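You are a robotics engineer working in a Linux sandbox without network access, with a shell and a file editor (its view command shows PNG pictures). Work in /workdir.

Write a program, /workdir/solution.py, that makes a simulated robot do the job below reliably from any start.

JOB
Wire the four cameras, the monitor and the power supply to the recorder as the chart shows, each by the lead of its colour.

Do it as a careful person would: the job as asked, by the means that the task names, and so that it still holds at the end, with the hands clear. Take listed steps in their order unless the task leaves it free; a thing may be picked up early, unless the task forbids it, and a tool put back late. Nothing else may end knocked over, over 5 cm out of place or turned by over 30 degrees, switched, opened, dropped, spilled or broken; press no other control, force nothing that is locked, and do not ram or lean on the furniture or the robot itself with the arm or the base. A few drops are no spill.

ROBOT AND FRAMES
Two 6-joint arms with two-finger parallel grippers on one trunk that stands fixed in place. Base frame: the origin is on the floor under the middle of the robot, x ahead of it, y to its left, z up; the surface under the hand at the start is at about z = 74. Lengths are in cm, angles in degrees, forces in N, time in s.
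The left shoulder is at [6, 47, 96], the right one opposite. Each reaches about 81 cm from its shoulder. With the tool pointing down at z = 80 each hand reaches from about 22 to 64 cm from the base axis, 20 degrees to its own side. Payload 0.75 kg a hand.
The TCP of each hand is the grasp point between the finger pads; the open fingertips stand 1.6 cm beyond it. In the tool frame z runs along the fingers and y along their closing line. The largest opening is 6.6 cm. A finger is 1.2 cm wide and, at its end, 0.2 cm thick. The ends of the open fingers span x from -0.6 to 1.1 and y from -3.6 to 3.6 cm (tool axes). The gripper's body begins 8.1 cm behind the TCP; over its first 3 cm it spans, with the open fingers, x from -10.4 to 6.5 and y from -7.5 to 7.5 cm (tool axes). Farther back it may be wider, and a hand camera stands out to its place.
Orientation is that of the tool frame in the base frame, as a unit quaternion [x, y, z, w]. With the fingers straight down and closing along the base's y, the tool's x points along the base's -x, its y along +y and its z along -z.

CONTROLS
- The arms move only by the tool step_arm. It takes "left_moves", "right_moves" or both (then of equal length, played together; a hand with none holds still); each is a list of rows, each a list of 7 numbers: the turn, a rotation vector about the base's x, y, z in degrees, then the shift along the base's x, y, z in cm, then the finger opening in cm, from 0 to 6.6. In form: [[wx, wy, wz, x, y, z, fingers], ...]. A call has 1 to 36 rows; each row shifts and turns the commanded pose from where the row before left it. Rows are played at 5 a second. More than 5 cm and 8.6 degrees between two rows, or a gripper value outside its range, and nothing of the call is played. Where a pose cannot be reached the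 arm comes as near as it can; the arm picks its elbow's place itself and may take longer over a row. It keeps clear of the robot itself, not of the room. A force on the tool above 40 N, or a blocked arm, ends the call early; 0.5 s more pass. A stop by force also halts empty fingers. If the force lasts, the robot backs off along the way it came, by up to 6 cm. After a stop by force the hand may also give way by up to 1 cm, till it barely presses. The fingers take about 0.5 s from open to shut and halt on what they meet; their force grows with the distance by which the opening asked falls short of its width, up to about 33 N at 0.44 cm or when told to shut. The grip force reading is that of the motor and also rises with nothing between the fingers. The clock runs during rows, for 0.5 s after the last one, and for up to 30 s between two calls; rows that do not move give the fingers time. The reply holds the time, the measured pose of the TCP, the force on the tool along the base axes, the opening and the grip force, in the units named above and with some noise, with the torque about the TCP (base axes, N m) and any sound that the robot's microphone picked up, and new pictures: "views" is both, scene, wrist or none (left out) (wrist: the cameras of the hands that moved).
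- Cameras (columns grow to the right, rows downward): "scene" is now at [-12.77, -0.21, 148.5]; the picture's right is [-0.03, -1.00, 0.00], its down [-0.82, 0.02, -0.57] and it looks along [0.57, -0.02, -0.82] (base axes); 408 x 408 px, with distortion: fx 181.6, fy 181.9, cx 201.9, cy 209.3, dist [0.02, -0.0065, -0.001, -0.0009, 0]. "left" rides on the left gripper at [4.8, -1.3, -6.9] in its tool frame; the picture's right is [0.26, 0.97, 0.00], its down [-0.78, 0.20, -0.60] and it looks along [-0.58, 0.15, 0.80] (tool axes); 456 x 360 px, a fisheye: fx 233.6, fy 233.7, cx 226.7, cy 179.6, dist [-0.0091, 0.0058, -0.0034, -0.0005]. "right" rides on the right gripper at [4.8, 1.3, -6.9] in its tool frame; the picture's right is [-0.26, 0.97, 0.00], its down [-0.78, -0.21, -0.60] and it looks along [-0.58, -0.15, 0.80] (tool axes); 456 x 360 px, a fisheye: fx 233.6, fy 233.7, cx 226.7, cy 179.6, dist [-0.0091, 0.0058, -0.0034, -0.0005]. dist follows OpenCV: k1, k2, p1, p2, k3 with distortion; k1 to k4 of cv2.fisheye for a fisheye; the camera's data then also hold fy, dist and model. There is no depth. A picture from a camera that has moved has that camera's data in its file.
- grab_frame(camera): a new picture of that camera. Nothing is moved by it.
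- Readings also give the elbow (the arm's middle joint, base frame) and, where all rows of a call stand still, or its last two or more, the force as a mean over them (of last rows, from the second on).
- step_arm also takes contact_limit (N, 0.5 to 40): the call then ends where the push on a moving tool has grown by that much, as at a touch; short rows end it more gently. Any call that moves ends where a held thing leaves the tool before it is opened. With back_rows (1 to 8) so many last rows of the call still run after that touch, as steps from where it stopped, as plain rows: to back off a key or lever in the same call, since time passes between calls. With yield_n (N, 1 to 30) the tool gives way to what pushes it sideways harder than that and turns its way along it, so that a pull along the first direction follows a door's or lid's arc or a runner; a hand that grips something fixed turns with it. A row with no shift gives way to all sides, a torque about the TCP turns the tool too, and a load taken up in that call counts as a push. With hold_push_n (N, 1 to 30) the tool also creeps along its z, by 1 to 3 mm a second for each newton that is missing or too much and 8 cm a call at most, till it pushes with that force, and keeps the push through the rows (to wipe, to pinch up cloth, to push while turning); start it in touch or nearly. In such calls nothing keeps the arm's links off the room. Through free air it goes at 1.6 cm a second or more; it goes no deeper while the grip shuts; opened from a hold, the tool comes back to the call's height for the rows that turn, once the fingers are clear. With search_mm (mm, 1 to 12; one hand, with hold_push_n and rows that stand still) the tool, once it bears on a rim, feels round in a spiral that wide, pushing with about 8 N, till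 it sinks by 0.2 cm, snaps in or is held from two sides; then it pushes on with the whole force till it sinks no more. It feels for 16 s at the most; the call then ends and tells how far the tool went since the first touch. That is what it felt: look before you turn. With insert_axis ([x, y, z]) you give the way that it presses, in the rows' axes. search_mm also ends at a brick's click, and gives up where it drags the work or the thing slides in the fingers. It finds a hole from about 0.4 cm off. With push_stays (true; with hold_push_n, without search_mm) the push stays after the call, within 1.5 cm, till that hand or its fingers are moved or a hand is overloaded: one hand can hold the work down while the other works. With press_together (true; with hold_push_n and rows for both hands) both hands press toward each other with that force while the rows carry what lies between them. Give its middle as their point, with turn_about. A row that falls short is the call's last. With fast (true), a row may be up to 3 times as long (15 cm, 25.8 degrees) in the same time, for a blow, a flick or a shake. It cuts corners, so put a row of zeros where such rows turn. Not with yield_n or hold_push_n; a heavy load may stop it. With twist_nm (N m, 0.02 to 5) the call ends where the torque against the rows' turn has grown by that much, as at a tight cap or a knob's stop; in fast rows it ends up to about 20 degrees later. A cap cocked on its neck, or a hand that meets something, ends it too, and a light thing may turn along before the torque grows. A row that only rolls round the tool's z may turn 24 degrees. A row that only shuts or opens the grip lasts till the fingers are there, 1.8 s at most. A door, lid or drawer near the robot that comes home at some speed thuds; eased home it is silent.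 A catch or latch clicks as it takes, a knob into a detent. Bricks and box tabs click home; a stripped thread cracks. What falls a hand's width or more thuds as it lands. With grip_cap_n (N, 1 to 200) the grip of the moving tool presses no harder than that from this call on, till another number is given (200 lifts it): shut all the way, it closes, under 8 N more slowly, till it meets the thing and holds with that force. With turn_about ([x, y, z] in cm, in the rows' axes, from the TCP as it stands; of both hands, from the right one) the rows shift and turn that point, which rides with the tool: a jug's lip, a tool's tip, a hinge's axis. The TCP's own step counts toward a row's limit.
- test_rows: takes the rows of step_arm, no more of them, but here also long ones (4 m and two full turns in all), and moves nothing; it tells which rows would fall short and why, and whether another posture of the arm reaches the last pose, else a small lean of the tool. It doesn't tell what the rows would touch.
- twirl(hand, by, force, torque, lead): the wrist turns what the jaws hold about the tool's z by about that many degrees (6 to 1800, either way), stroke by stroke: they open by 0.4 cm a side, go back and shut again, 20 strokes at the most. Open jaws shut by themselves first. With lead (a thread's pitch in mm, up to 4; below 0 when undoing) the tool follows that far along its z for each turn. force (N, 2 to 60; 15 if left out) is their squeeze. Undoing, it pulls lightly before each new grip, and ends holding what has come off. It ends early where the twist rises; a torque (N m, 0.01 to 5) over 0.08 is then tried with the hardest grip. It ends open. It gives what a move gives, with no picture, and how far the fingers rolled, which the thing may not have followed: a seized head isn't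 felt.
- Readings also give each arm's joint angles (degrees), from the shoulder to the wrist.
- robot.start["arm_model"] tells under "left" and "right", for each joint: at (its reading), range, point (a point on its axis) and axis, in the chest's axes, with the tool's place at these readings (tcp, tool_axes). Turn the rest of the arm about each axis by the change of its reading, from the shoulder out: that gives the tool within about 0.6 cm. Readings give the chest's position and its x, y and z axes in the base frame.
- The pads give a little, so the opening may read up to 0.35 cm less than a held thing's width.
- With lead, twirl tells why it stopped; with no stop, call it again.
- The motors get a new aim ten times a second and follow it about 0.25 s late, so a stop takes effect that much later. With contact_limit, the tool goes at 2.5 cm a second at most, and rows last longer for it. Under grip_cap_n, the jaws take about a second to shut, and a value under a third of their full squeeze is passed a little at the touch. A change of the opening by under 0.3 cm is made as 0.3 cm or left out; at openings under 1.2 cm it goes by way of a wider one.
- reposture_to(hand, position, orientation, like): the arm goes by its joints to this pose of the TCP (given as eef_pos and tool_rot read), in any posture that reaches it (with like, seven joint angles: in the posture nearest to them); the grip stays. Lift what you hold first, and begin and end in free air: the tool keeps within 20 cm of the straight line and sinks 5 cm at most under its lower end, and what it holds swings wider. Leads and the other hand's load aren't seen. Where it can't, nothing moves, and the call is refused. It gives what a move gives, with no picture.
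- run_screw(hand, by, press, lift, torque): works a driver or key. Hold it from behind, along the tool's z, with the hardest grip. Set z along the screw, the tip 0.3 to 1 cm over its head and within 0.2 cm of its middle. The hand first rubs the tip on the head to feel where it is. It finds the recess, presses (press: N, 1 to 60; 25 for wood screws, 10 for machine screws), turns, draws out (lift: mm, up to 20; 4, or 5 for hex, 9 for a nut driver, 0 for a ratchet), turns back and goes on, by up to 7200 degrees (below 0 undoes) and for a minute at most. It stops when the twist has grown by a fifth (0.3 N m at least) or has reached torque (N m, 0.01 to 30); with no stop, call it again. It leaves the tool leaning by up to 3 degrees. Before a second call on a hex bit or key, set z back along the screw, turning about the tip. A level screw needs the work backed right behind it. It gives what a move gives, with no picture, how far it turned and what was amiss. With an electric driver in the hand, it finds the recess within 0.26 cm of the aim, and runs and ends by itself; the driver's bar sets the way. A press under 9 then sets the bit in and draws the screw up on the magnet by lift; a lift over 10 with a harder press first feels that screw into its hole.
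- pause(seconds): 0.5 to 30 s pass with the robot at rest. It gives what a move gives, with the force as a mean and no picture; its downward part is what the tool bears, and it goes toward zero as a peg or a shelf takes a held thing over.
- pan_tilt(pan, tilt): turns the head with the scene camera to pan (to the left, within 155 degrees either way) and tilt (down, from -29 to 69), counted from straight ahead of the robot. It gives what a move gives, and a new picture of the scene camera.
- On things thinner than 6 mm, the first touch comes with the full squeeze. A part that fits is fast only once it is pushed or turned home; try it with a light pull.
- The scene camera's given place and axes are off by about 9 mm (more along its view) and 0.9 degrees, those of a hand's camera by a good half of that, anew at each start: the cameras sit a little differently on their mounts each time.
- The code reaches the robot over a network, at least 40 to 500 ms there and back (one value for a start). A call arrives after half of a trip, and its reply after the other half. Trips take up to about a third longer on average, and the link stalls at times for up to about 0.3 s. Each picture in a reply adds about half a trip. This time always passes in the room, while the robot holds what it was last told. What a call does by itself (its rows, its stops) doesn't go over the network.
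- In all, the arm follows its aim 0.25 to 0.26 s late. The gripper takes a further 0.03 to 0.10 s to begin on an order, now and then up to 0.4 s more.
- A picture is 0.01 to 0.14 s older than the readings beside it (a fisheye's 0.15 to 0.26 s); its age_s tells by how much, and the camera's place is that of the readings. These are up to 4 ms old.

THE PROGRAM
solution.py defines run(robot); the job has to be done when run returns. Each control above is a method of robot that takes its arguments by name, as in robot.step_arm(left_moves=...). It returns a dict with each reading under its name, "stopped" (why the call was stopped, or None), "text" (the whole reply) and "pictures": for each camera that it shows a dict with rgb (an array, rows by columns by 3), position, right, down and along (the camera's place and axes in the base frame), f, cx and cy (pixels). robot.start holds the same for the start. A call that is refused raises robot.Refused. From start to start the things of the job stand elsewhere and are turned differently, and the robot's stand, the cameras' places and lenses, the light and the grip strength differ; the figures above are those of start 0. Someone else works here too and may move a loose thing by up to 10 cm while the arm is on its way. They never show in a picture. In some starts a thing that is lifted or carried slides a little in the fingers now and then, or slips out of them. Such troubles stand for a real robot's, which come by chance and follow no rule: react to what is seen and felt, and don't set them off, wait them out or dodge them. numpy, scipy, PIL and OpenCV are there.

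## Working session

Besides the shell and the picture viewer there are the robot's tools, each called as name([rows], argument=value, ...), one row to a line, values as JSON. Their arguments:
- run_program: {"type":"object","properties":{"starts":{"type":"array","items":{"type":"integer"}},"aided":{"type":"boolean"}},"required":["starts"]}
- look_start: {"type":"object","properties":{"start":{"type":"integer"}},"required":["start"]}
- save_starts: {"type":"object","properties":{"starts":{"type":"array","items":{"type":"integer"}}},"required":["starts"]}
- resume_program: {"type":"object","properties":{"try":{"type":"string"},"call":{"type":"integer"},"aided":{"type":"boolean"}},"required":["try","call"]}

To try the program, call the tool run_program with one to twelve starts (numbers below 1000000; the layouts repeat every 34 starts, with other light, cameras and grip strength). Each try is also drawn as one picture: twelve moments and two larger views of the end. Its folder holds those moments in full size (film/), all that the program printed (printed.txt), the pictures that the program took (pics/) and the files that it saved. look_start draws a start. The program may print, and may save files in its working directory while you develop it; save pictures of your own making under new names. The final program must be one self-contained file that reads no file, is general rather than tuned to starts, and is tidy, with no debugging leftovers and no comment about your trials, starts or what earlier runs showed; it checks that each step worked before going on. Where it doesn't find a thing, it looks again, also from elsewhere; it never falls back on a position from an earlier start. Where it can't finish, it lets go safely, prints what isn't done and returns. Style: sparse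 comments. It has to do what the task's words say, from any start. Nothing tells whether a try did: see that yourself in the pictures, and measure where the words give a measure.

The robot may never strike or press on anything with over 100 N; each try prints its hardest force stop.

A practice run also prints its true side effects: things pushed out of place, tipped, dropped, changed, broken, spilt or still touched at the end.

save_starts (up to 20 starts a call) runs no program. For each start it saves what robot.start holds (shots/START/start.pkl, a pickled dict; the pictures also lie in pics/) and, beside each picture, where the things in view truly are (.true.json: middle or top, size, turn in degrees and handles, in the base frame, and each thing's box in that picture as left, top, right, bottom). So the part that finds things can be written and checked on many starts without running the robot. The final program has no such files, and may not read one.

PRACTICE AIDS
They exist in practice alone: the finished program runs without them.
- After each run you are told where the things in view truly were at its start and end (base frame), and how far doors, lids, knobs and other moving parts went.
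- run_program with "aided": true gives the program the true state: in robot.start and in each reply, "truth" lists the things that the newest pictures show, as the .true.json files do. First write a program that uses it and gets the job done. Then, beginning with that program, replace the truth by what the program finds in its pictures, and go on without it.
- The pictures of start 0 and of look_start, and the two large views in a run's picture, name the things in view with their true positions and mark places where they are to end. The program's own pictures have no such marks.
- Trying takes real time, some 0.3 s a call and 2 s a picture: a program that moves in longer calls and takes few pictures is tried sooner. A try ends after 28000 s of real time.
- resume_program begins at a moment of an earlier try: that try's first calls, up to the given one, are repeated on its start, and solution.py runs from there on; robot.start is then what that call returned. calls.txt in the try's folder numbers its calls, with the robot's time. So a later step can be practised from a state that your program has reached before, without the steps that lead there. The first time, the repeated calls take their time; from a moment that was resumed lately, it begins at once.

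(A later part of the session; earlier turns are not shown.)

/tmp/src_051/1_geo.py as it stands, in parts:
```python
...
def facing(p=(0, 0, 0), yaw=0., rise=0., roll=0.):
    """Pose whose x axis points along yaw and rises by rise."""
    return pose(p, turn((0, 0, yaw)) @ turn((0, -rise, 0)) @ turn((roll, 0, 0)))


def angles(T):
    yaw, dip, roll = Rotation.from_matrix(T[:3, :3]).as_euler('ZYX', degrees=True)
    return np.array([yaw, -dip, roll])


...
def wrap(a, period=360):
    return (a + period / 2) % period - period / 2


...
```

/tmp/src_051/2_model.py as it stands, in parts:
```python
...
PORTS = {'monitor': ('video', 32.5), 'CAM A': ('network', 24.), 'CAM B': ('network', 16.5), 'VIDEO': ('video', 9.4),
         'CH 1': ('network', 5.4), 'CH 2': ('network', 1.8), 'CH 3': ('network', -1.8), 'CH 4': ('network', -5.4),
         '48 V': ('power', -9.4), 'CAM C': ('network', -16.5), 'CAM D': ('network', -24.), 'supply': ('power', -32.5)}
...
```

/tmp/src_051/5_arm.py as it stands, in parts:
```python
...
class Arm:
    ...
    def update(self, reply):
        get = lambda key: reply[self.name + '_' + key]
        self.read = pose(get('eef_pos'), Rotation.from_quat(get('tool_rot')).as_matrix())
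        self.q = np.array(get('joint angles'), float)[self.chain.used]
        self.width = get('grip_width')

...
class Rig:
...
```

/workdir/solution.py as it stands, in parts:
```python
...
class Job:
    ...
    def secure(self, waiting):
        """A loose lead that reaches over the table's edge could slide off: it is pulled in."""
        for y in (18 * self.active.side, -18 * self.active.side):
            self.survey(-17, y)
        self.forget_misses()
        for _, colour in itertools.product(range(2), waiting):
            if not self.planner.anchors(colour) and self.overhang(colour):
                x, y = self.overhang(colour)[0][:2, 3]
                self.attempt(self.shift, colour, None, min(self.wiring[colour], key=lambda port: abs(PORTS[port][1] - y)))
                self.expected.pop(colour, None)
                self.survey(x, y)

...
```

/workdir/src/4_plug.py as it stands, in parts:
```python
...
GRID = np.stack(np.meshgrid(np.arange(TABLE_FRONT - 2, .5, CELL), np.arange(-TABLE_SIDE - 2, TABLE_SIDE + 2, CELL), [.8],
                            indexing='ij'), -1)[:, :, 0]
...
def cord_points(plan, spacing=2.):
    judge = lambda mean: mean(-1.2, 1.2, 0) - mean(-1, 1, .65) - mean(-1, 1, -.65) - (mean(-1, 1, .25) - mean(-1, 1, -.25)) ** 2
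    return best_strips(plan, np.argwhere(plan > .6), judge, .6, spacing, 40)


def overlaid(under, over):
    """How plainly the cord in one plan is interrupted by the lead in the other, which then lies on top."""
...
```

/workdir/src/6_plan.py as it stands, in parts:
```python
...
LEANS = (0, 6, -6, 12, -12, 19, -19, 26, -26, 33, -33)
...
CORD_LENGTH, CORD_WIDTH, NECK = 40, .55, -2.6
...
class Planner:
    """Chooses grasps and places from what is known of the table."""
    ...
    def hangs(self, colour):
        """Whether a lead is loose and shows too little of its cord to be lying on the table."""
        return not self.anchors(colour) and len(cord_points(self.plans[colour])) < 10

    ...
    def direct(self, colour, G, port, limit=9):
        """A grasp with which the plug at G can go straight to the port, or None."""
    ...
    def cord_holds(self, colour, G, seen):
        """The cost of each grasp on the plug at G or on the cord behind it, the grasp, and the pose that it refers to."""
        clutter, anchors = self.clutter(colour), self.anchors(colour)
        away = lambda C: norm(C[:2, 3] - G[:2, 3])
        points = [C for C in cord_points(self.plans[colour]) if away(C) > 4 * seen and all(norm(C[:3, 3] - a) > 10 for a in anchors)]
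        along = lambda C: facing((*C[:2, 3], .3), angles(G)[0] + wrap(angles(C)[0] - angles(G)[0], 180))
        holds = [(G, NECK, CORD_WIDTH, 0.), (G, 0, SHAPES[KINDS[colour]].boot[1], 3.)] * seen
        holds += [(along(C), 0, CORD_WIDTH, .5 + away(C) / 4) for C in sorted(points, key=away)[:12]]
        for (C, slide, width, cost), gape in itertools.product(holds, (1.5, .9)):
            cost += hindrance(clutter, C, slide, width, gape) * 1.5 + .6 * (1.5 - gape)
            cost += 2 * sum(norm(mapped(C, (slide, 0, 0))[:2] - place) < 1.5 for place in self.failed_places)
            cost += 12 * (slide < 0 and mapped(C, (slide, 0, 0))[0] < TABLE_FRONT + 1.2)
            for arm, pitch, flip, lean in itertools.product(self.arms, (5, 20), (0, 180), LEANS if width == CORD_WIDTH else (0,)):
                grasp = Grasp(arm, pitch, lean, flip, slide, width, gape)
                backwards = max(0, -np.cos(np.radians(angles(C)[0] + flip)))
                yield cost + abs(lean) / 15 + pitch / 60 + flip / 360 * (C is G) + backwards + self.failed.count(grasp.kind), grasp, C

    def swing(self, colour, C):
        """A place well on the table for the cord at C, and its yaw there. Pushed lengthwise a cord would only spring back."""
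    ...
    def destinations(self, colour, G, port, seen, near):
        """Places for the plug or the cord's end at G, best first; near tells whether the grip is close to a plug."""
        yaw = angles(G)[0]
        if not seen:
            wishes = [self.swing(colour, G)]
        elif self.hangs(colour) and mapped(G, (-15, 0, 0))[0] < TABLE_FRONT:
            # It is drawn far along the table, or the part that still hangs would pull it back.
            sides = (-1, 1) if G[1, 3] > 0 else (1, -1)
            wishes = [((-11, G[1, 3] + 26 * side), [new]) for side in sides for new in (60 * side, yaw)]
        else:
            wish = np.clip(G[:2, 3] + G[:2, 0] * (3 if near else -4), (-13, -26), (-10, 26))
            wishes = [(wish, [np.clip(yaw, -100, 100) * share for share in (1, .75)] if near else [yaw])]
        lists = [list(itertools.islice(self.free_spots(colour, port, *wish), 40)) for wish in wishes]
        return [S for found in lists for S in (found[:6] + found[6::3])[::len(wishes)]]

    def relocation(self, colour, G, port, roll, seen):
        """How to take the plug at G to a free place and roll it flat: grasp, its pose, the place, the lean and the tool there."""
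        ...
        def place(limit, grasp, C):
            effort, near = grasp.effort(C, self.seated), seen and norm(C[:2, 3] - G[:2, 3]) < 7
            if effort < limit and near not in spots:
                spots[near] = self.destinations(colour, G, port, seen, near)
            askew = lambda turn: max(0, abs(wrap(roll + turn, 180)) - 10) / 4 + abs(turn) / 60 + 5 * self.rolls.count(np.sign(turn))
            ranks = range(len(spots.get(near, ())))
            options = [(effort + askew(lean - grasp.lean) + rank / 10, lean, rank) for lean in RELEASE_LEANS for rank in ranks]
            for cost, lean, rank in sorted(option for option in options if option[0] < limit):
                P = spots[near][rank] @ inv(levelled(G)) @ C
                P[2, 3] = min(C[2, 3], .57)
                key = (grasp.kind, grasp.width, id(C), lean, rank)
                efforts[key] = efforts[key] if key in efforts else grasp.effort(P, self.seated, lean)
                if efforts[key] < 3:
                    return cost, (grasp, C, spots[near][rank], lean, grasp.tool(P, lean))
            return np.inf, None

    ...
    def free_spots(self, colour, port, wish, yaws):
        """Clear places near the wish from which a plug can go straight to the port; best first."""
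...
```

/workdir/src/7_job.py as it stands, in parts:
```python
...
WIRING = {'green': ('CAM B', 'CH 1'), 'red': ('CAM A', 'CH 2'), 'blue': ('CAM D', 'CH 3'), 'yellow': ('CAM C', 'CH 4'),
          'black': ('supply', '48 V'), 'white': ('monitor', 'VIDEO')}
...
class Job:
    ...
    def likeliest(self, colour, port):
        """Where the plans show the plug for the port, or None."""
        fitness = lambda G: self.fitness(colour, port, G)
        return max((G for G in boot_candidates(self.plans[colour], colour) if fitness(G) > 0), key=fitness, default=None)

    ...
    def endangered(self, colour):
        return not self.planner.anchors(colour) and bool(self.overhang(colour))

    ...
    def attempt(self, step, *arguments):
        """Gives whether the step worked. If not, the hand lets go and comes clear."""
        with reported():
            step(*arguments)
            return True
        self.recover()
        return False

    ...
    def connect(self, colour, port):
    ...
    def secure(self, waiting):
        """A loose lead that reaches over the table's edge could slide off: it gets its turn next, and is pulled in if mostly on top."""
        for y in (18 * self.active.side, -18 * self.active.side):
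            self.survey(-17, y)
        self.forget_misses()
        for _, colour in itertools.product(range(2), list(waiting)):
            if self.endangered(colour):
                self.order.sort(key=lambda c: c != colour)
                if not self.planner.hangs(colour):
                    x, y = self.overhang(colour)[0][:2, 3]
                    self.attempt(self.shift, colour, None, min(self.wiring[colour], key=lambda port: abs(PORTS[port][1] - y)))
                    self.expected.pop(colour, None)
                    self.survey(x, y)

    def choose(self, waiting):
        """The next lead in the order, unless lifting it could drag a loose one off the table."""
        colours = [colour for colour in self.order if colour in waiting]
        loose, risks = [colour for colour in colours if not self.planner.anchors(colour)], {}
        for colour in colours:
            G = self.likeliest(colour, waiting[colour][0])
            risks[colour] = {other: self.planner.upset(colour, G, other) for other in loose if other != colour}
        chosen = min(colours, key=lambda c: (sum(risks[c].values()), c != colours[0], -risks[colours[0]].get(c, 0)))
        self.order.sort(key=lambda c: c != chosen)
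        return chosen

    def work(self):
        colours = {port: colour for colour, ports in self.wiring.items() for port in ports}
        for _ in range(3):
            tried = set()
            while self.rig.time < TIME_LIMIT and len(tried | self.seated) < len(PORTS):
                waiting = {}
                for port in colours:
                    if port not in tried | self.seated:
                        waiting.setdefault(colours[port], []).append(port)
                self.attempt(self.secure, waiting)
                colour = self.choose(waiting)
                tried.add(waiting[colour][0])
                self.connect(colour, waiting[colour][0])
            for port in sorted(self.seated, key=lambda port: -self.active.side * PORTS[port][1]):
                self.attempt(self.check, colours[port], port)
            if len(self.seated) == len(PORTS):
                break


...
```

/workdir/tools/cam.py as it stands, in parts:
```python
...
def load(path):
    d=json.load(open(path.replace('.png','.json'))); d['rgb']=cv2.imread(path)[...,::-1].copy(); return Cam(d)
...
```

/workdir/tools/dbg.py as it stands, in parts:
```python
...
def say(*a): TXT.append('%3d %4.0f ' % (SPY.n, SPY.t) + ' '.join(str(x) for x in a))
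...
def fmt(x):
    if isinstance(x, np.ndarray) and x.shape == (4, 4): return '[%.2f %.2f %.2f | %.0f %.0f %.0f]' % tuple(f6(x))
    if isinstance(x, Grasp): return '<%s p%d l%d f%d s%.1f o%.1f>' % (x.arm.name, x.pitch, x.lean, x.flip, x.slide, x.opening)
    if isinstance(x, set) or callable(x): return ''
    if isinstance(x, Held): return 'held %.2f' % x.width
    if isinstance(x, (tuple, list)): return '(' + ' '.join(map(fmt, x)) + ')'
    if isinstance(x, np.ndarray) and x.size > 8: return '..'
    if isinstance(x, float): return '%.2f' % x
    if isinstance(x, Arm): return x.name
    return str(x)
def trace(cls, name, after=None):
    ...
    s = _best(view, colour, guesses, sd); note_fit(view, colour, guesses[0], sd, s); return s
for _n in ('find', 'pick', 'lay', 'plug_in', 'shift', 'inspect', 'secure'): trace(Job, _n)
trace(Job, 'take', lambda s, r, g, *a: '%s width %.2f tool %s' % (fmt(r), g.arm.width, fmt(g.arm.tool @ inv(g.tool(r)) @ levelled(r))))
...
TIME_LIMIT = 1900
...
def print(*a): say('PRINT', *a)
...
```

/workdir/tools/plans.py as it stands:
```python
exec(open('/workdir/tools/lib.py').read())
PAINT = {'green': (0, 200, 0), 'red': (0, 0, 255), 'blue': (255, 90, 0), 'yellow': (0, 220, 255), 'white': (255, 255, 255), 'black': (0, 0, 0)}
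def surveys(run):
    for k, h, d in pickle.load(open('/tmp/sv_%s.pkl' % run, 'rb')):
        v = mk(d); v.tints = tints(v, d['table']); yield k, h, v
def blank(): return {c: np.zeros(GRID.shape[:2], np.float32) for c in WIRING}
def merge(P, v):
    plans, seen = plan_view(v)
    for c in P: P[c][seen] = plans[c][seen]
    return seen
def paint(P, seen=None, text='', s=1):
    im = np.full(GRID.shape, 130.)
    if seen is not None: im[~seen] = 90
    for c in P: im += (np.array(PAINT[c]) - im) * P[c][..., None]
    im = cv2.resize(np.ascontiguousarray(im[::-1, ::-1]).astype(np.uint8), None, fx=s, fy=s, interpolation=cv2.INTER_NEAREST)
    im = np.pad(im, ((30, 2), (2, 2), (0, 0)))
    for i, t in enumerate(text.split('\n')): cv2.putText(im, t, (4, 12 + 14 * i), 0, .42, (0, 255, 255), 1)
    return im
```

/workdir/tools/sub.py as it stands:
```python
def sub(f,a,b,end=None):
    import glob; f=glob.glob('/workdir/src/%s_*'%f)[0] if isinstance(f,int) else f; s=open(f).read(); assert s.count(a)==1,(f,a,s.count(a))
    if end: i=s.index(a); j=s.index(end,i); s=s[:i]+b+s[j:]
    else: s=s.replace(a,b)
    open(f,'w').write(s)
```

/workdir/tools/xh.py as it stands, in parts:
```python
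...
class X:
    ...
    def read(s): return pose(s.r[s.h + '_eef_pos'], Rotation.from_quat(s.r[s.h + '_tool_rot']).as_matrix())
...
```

```bash
cd /workdir && cat > /tmp/ed.py <<'EOF'
exec(open('tools/sub.py').read())
sub(6, "askew = lambda turn: max(0, abs(wrap(roll + turn, 180)) - 10) / 4 + abs(turn) / 60 + 5 * self.rolls.count(np.sign(turn))",
       "askew = lambda by: max(0, abs(wrap(roll + by, 180)) - 10) / 4 + abs(by) / 60 + 5 * self.rolls.count(np.sign(by))")
sub(7, '''            tried = set()
            while self.rig.time < TIME_LIMIT and len(tried | self.seated) < len(PORTS):
                waiting = {}
                for port in colours:
                    if port not in tried | self.seated:
                        waiting.setdefault(colours[port], []).append(port)
                self.attempt(self.secure, waiting)
                colour = self.choose(waiting)
                tried.add(waiting[colour][0])
                self.connect(colour, waiting[colour][0])
''', '''            left = [port for port in colours if port not in self.seated]
            while left and self.rig.time < TIME_LIMIT:
                waiting = {colours[port]: port for port in left[::-1]}
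                self.attempt(self.secure, waiting)
                colour = self.choose(waiting)
                self.connect(colour, waiting[colour])
                left = [port for port in left if port != waiting[colour] and port not in self.seated]
''')
sub(7, "G = self.likeliest(colour, waiting[colour][0])", "G = self.likeliest(colour, waiting[colour])")
sub(7, "itertools.product(range(2), list(waiting))", "itertools.product(range(2), waiting)")
sub(7, '''        """The next lead in the order, unless lifting it could drag a loose one off the table."""''',
 '''        """Of the waiting leads, each given with its next port, the first whose lifting won't drag a loose one off the table."""''')
EOF
python3 /tmp/ed.py && python3 - <<'EOF'
s=open('/workdir/tools/dbg.py').read()
s=s.replace("'shift', 'inspect', 'secure'): trace(Job, _n)","""'shift', 'inspect'): trace(Job, _n)
for _n in ('secure', 'choose'): trace(Job, _n, lambda s, r, *a: '%s order %s' % (r, ' '.join(c[:3] for c in s.order)))
_upset = Planner.upset
def upset(s, colour, G, other):
    r = _upset(s, colour, G, other)
    if r: say('    upset', colour, fmt(G), other, '%.2f' % r, 'top %.2f' % overlaid(s.plans[colour], s.plans[other] * (GRID[..., 0] < -12)))
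    return r
Planner.upset = upset""").replace("if isinstance(x, set) or callable(x)","if isinstance(x, (set, dict)) or callable(x)")
open('/workdir/tools/dbg.py','w').write(s)
EOF
cat > /tmp/p5.py <<'EOF'
exec(open('/workdir/tools/plans.py').read())
def mkjob(st):
    S = pickle.load(open('/workdir/shots/%s/start.pkl' % st, 'rb'))
    class R: start = S
    return Job(Rig(R), WIRING)
def f(T): return '[%.1f %.1f %.1f | %.0f %.0f %.0f]'%(*T[:3,3],*angles(T))
def g(x): return x and '<%s p%d l%d f%d s%.1f w%.1f>' % (x.arm.name, x.pitch, x.lean, x.flip, x.slide, x.width)
if __name__=='__main__':
  for st in (113,115):
    J=mkjob(st); P=J.planner
    for G,roll in ((facing((-26.2,8.6,1.6),30,35),0),(facing((-26.2,8.6,.6),30,0),0),(facing((-23.5,15.4,.6),36),90),(facing((-21,17.6,.6),2),90),(facing((-23.7,-2.3,.6),-40),0),(facing((-23.7,-12.3,.6),10),90),(facing((-12.4,-6,.6),-16),0)):
        t=time.time(); d=P.direct('green',G,'CAM B'); r=P.relocation('green',G,'CAM B',roll,True)
        print(st,f(G),roll,'direct',g(d),'| reloc',r and (g(r[0]),f(r[2]),r[3]),'%.1fs'%(time.time()-t))
EOF
python3 /tmp/p5.py
```

```text
113 [-26.2 8.6 1.6 | 30 35 0] 0 direct None | reloc None 0.2s
113 [-26.2 8.6 0.6 | 30 -0 0] 0 direct None | reloc ('<right p5 l0 f180 s0.0 w1.3>', '[-13.0 -2.0 0.6 | -60 -0 0]', 0) 2.1s
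113 [-23.5 15.4 0.6 | 36 -0 0] 90 direct <left p20 l12 f0 s0.0 w1.3> | reloc ('<left p5 l26 f0 s-2.6 w0.6>', '[-11.5 30.0 0.6 | 36 -0 0]', -52) 2.5s
113 [-21.0 17.6 0.6 | 2 -0 0] 90 direct <left p28 l0 f0 s0.0 w1.3> | reloc ('<left p5 l26 f0 s-2.6 w0.6>', '[-13.0 4.0 0.6 | 2 -0 0]', -52) 2.3s
113 [-23.7 -2.3 0.6 | -40 -0 0] 0 direct <left p20 l-12 f0 s0.0 w1.3> | reloc ('<left p5 l-12 f0 s-2.6 w0.6>', '[-11.5 24.0 0.6 | 60 -0 0]', -12) 2.1s
113 [-23.7 -12.3 0.6 | 10 -0 0] 90 direct None | reloc ('<right p5 l-26 f180 s-2.6 w0.6>', '[-13.0 -2.0 0.6 | -60 -0 0]', 52) 2.7s
113 [-12.4 -6.0 0.6 | -16 -0 0] 0 direct None | reloc ('<right p5 l0 f0 s-2.6 w0.6>', '[-14.5 0.0 0.6 | -16 -0 0]', 0) 1.6sTraceback (most recent call last):
  File "/tmp/p5.py", line 10, in <module>
    J=mkjob(st); P=J.planner
  File "/tmp/p5.py", line 3, in mkjob
    S = pickle.load(open('/workdir/shots/%s/start.pkl' % st, 'rb'))
                    ~~~~^^^^^^^^^^^^^^^^^^^^^^^^^^^^^^^^^^^^^^^^^^
FileNotFoundError: [Errno 2] No such file or directory: '/workdir/shots/115/start.pkl'
```

```bash
cd /workdir && cat > /tmp/ed.py <<'EOF'
exec(open('tools/sub.py').read())
sub(6, '''            for arm, pitch, flip, lean in itertools.product(self.arms, (5, 20), (0, 180), LEANS if width == CORD_WIDTH else (0,)):
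''', '''            pitches, leans = ((5, 20), LEANS) if width == CORD_WIDTH else ((5, 20, 35, -20), (0,))
            for arm, pitch, flip, lean in itertools.product(self.arms, pitches, (0, 180), leans):
''')
sub(6, '''                yield cost + abs(lean) / 15 + pitch / 60 + flip / 360 * (C is G) + backwards + self.failed.count(grasp.kind), grasp, C''',
'''                awkward = abs(lean) / 15 + abs(pitch) / 60 + flip / 360 * (C is G) + backwards
                yield cost + awkward + self.failed.count(grasp.kind), grasp, C''')
EOF
python3 /tmp/ed.py; sed -i 's/for st in (113,115)/for st in (113,7)/' /tmp/p5.py; python3 /tmp/p5.py; cat > /tmp/p6.py <<'EOF'
__name__='x'; exec(open('/tmp/p5.py').read())
# what the scheduler would choose on recorded surveys
for run,st,steps in (('051_start112',112,((26,[]),(300,['black','yellow','red']))),('051_start113',113,((26,[]),(294,['black','yellow','red','blue']),(319,['black','yellow','red','blue','monitor']),(503,['black','yellow','red','blue','white']))),('051_start140',140,((26,[]),(212,['black','yellow','blue'])))):
    J=mkjob(st); V=list(surveys(run))
    for upto,done in steps:
        J.seated.clear()
        for d in done: J.seated.update(WIRING.get(d,[d]))
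        for c in J.plans: J.plans[c][:]=0
        for k,h,v in [x for x in V if x[0]<=upto][-(4 if upto<30 else 3):]: merge(J.plans,v)
        if not done: J.order=sorted(WIRING,key=lambda c:max((C[0,3] for C in cord_points(J.plans[c])),default=-30),reverse=True); order=list(J.order)
        J.order=list(order)
        colours={p:c for c,ps in WIRING.items() for p in ps}; waiting={colours[p]:p for p in [p for p in colours if p not in J.seated][::-1]}
        t=time.time(); c=J.choose(waiting)
        print(run,upto,[o for o in order if o in waiting],'->',c,waiting[c],'%.1fs'%(time.time()-t),{(a,b):round(float(r),2) for a in waiting for b in waiting if a!=b for r in [J.planner.upset(a,J.likeliest(a,waiting[a]),b)] if r},'endangered',[c for c in waiting if J.endangered(c)],'hangs',[c for c in waiting if J.planner.hangs(c)])
EOF
python3 /tmp/p6.py
```

```text
113 [-26.2 8.6 1.6 | 30 35 0] 0 direct None | reloc ('<right p35 l0 f180 s0.0 w1.3>', '[-13.0 -2.0 0.6 | -60 -0 0]', 0) 2.1s
113 [-26.2 8.6 0.6 | 30 -0 0] 0 direct None | reloc ('<left p-20 l0 f0 s0.0 w1.3>', '[-17.5 14.0 0.6 | 30 -0 0]', 0) 2.1s
113 [-23.5 15.4 0.6 | 36 -0 0] 90 direct <left p20 l12 f0 s0.0 w1.3> | reloc ('<left p5 l26 f0 s-2.6 w0.6>', '[-11.5 30.0 0.6 | 36 -0 0]', -52) 2.6s
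113 [-21.0 17.6 0.6 | 2 -0 0] 90 direct <left p28 l0 f0 s0.0 w1.3> | reloc ('<left p5 l26 f0 s-2.6 w0.6>', '[-13.0 4.0 0.6 | 2 -0 0]', -52) 2.4s
113 [-23.7 -2.3 0.6 | -40 -0 0] 0 direct <left p20 l-12 f0 s0.0 w1.3> | reloc ('<left p5 l-12 f0 s-2.6 w0.6>', '[-11.5 24.0 0.6 | 60 -0 0]', -12) 2.1s
113 [-23.7 -12.3 0.6 | 10 -0 0] 90 direct None | reloc ('<right p5 l-26 f180 s-2.6 w0.6>', '[-13.0 -2.0 0.6 | -60 -0 0]', 52) 2.7s
113 [-12.4 -6.0 0.6 | -16 -0 0] 0 direct None | reloc ('<right p5 l0 f0 s-2.6 w0.6>', '[-14.5 0.0 0.6 | -16 -0 0]', 0) 1.6s
7 [-26.2 8.6 1.6 | 30 35 0] 0 direct None | reloc None 0.2s
7 [-26.2 8.6 0.6 | 30 -0 0] 0 direct None | reloc ('<left p35 l0 f180 s0.0 w1.3>', '[-14.5 8.0 0.6 | 30 -0 0]', 0) 2.1s
7 [-23.5 15.4 0.6 | 36 -0 0] 90 direct None | reloc ('<left p5 l33 f180 s-2.6 w0.6>', '[-17.5 -4.0 0.6 | -60 -0 0]', -33) 2.4s
7 [-21.0 17.6 0.6 | 2 -0 0] 90 direct None | reloc ('<left p5 l-12 f180 s-2.6 w0.6>', '[-16.0 30.0 0.6 | 60 -0 0]', 52) 2.3s
7 [-23.7 -2.3 0.6 | -40 -0 0] 0 direct None | reloc ('<left p20 l-12 f180 s-2.6 w0.6>', '[-11.5 24.0 0.6 | 60 -0 0]', -12) 2.5s
7 [-23.7 -12.3 0.6 | 10 -0 0] 90 direct None | reloc ('<right p5 l0 f180 s0.0 w1.3>', '[-11.5 -8.0 0.6 | -60 -0 0]', 52) 2.7s
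7 [-12.4 -6.0 0.6 | -16 -0 0] 0 direct <left p28 l0 f0 s0.0 w1.3> | reloc ('<right p5 l0 f0 s-2.6 w0.6>', '[-10.0 -4.0 0.6 | -16 -0 0]', 0) 1.1s
051_start112 26 ['black', 'yellow', 'red', 'blue', 'white', 'green'] -> black supply 0.2s {('blue', 'white'): 0.76} endangered [] hangs ['black', 'yellow']
051_start112 300 ['blue', 'white', 'green'] -> white monitor 0.1s {('blue', 'white'): 0.91} endangered [] hangs []
051_start113 26 ['blue', 'yellow', 'black', 'red', 'white', 'green'] -> blue CAM D 0.2s {('red', 'blue'): 1.79} endangered [] hangs []
051_start113 294 ['white', 'green'] -> white monitor 0.0s {('white', 'green'): 0.6, ('green', 'white'): 0.76} endangered [] hangs []
051_start113 319 ['white', 'green'] -> green CAM B 0.0s {('white', 'green'): 1.08} endangered [] hangs []
051_start113 503 ['green'] -> green CAM B 0.0s {} endangered ['green'] hangs ['green']
051_start140 26 ['black', 'yellow', 'blue', 'red', 'white', 'green'] -> black supply 0.2s {('green', 'red'): 0.53} endangered [] hangs ['black']
051_start140 212 ['red', 'white', 'green'] -> white monitor 0.1s {('red', 'white'): 0.79} endangered [] hangs []
```

```bash
cd /workdir && cat > /tmp/ed.py <<'EOF'
exec(open('tools/sub.py').read())
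sub(6, "wishes = [self.swing(colour, G)]", "wishes = [(port, *self.swing(colour, G))]")
sub(6, '''            sides = (-1, 1) if G[1, 3] > 0 else (1, -1)
            wishes = [((-11, G[1, 3] + 26 * side), [new]) for side in sides for new in (60 * side, yaw)]
''', '''            ends = list(zip(sorted(self.wiring[colour], key=lambda p: PORTS[p][1]), (-1, 1)))[::1 if G[1, 3] > 0 else -1]
            wishes = [(end, (-11, G[1, 3] + 26 * side), [new]) for end, side in ends for new in (60 * side, yaw)]
''')
sub(6, "wishes = [(wish, [np.clip(yaw", "wishes = [(port, wish, [np.clip(yaw")
sub(6, "self.free_spots(colour, port, *wish), 40)", "self.free_spots(colour, *wish), 40)")
EOF
python3 /tmp/ed.py; python3 /tmp/p5.py | cut -c1-150; ./build.sh; cat build.sh
```

```text
113 [-26.2 8.6 1.6 | 30 35 0] 0 direct None | reloc ('<right p35 l0 f180 s0.0 w1.3>', '[-13.0 -18.0 0.6 | -60 -0 0]', 0) 1.3s
113 [-26.2 8.6 0.6 | 30 -0 0] 0 direct None | reloc ('<left p-20 l0 f0 s0.0 w1.3>', '[-11.5 30.0 0.6 | 60 -0 0]', 0) 1.4s
113 [-23.5 15.4 0.6 | 36 -0 0] 90 direct <left p20 l12 f0 s0.0 w1.3> | reloc ('<right p5 l33 f0 s-2.6 w0.6>', '[-8.5 -28.0 0.6 | 36 -0 0]', -52) 1.8s
113 [-21.0 17.6 0.6 | 2 -0 0] 90 direct <left p28 l0 f0 s0.0 w1.3> | reloc ('<left p5 l26 f0 s-2.6 w0.6>', '[-11.5 -8.0 0.6 | 2 -0 0]', -52) 1.1s
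113 [-23.7 -2.3 0.6 | -40 -0 0] 0 direct <left p20 l-12 f0 s0.0 w1.3> | reloc ('<left p5 l-12 f0 s-2.6 w0.6>', '[-11.5 24.0 0.6 | 60 -0 0]', -12) 0.8s
113 [-23.7 -12.3 0.6 | 10 -0 0] 90 direct None | reloc ('<right p5 l33 f0 s-2.6 w0.6>', '[-11.5 -24.0 0.6 | 10 -0 0]', -52) 1.7s
113 [-12.4 -6.0 0.6 | -16 -0 0] 0 direct None | reloc ('<right p5 l0 f0 s-2.6 w0.6>', '[-14.5 0.0 0.6 | -16 -0 0]', 0) 1.6s
7 [-26.2 8.6 1.6 | 30 35 0] 0 direct None | reloc None 0.2s
7 [-26.2 8.6 0.6 | 30 -0 0] 0 direct None | reloc ('<left p35 l0 f180 s0.0 w1.3>', '[-17.5 26.0 0.6 | 60 -0 0]', 0) 2.0s
7 [-23.5 15.4 0.6 | 36 -0 0] 90 direct None | reloc ('<left p5 l33 f180 s-2.6 w0.6>', '[-14.5 -12.0 0.6 | 36 -0 0]', -43) 2.5s
7 [-21.0 17.6 0.6 | 2 -0 0] 90 direct None | reloc ('<left p5 l33 f180 s-2.6 w0.6>', '[-11.5 -12.0 0.6 | 2 -0 0]', -43) 1.8s
7 [-23.7 -2.3 0.6 | -40 -0 0] 0 direct None | reloc ('<right p20 l-19 f180 s-2.6 w0.6>', '[-13.0 -28.0 0.6 | -60 -0 0]', -19) 1.4s
7 [-23.7 -12.3 0.6 | 10 -0 0] 90 direct None | reloc ('<right p20 l0 f180 s0.0 w1.3>', '[-10.0 -28.0 0.6 | 10 -0 0]', -52) 1.6s
7 [-12.4 -6.0 0.6 | -16 -0 0] 0 direct <left p28 l0 f0 s0.0 w1.3> | reloc ('<right p5 l0 f0 s-2.6 w0.6>', '[-10.0 -4.0 0.6 | -16 -0 0]', 0) 1.0s
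#!/bin/sh
cd /workdir; if [ "$1" = final ]; then cat src/[1-9]*.py > solution.py; else cat src/[1-9]*.py tools/dbg.py $1 > solution.py; fi; python3 -m py_compile solution.py
```

```bash
cd /workdir && ./build.sh && tail -3 solution.py | cut -c1-120 && sed -n '/    def advance/,/    def recover/p;/    def secure/,/^def run/p' src/7_job.py
```

```text
    finally:
        _print('seated', len(JOB.seated), 'missing', sorted(set(PORTS) - set(JOB.seated)), 'troubles', sum('!!' in l for
        pickle.dump(LOG, open('log.pkl', 'wb')); pickle.dump(CALLS, open('calls.pkl', 'wb')); open('trace.txt', 'w').wri
    def advance(self, colour, port, misses):
        """Takes one plug to the port, or at least to a better place."""
        G = self.inspect(colour, port) if port in self.entered else None
        if self.is_home(G, port) and self.entered[port]:
            return self.seated.add(port)
        stuck, close, self.sighted = G is not None, self.sighted, None
        if not stuck:
            G, port = (close, port) if close is not None and self.fitness(colour, port, close) > 0 else self.find(colour, port)
        easy = G is not None and not self.on_side and misses < 2
        grasp = self.planner.direct(colour, G, port, 9 + 20 * stuck) if easy or stuck else None
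        if grasp is None:
            return self.shift(colour, G, port)
        self.planner.failed.append(grasp.kind)
        held = self.pick(colour, G, grasp)
        self.expect_other_end(colour, G, port)
        self.plans[colour][:] = 0
        try:
            self.plug_in(held, port, stuck)
        except Trouble:
            self.expected[colour] = held.pose[:2, 3]
            if not held.gone and not held.inside(port):
                self.lay(held, port)
            raise

    def recover(self):
    def secure(self, waiting):
        """A loose lead that reaches over the table's edge could slide off: it gets its turn next, and is pulled in if mostly on top."""
        for y in (18 * self.active.side, -18 * self.active.side):
            self.survey(-17, y)
        self.forget_misses()
        for _, colour in itertools.product(range(2), waiting):
            if self.endangered(colour):
                self.order.sort(key=lambda c: c != colour)
                if not self.planner.hangs(colour):
                    x, y = self.overhang(colour)[0][:2, 3]
                    self.attempt(self.shift, colour, None, min(self.wiring[colour], key=lambda port: abs(PORTS[port][1] - y)))
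                    self.expected.pop(colour, None)
                    self.survey(x, y)

    def choose(self, waiting):
        """Of the waiting leads, each given with its next port, the first whose lifting won't drag a loose one off the table."""
        colours = [colour for colour in self.order if colour in waiting]
        loose, risks = [colour for colour in colours if not self.planner.anchors(colour)], {}
        for colour in colours:
            G = self.likeliest(colour, waiting[colour])
            risks[colour] = {other: self.planner.upset(colour, G, other) for other in loose if other != colour}
        chosen = min(colours, key=lambda c: (sum(risks[c].values()), c != colours[0], -risks[colours[0]].get(c, 0)))
        self.order.sort(key=lambda c: c != chosen)
        return chosen

    def work(self):
        colours = {port: colour for colour, ports in self.wiring.items() for port in ports}
        for _ in range(3):
            left = [port for port in colours if port not in self.seated]
            while left and self.rig.time < TIME_LIMIT:
                waiting = {colours[port]: port for port in left[::-1]}
                self.attempt(self.secure, waiting)
                colour = self.choose(waiting)
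                self.connect(colour, waiting[colour])
                left = [port for port in left if port != waiting[colour] and port not in self.seated]
            for port in sorted(self.seated, key=lambda port: -self.active.side * PORTS[port][1]):
                self.attempt(self.check, colours[port], port)
            if len(self.seated) == len(PORTS):
                break


def run(robot):
```

```bash
cd /workdir && cat build.sh && wc -l src/* && ls runs | tail -5
```

```text
#!/bin/sh
cd /workdir; if [ "$1" = final ]; then cat src/[1-9]*.py > solution.py; else cat src/[1-9]*.py tools/dbg.py $1 > solution.py; fi; python3 -m py_compile solution.py
  227 src/1_geo.py
   68 src/2_model.py
  130 src/3_kin.py
  245 src/4_plug.py
  242 src/5_arm.py
  217 src/6_plan.py
  497 src/7_job.py
 1626 total
051_start119
051_start120
051_start121
051_start122
051_start140
```

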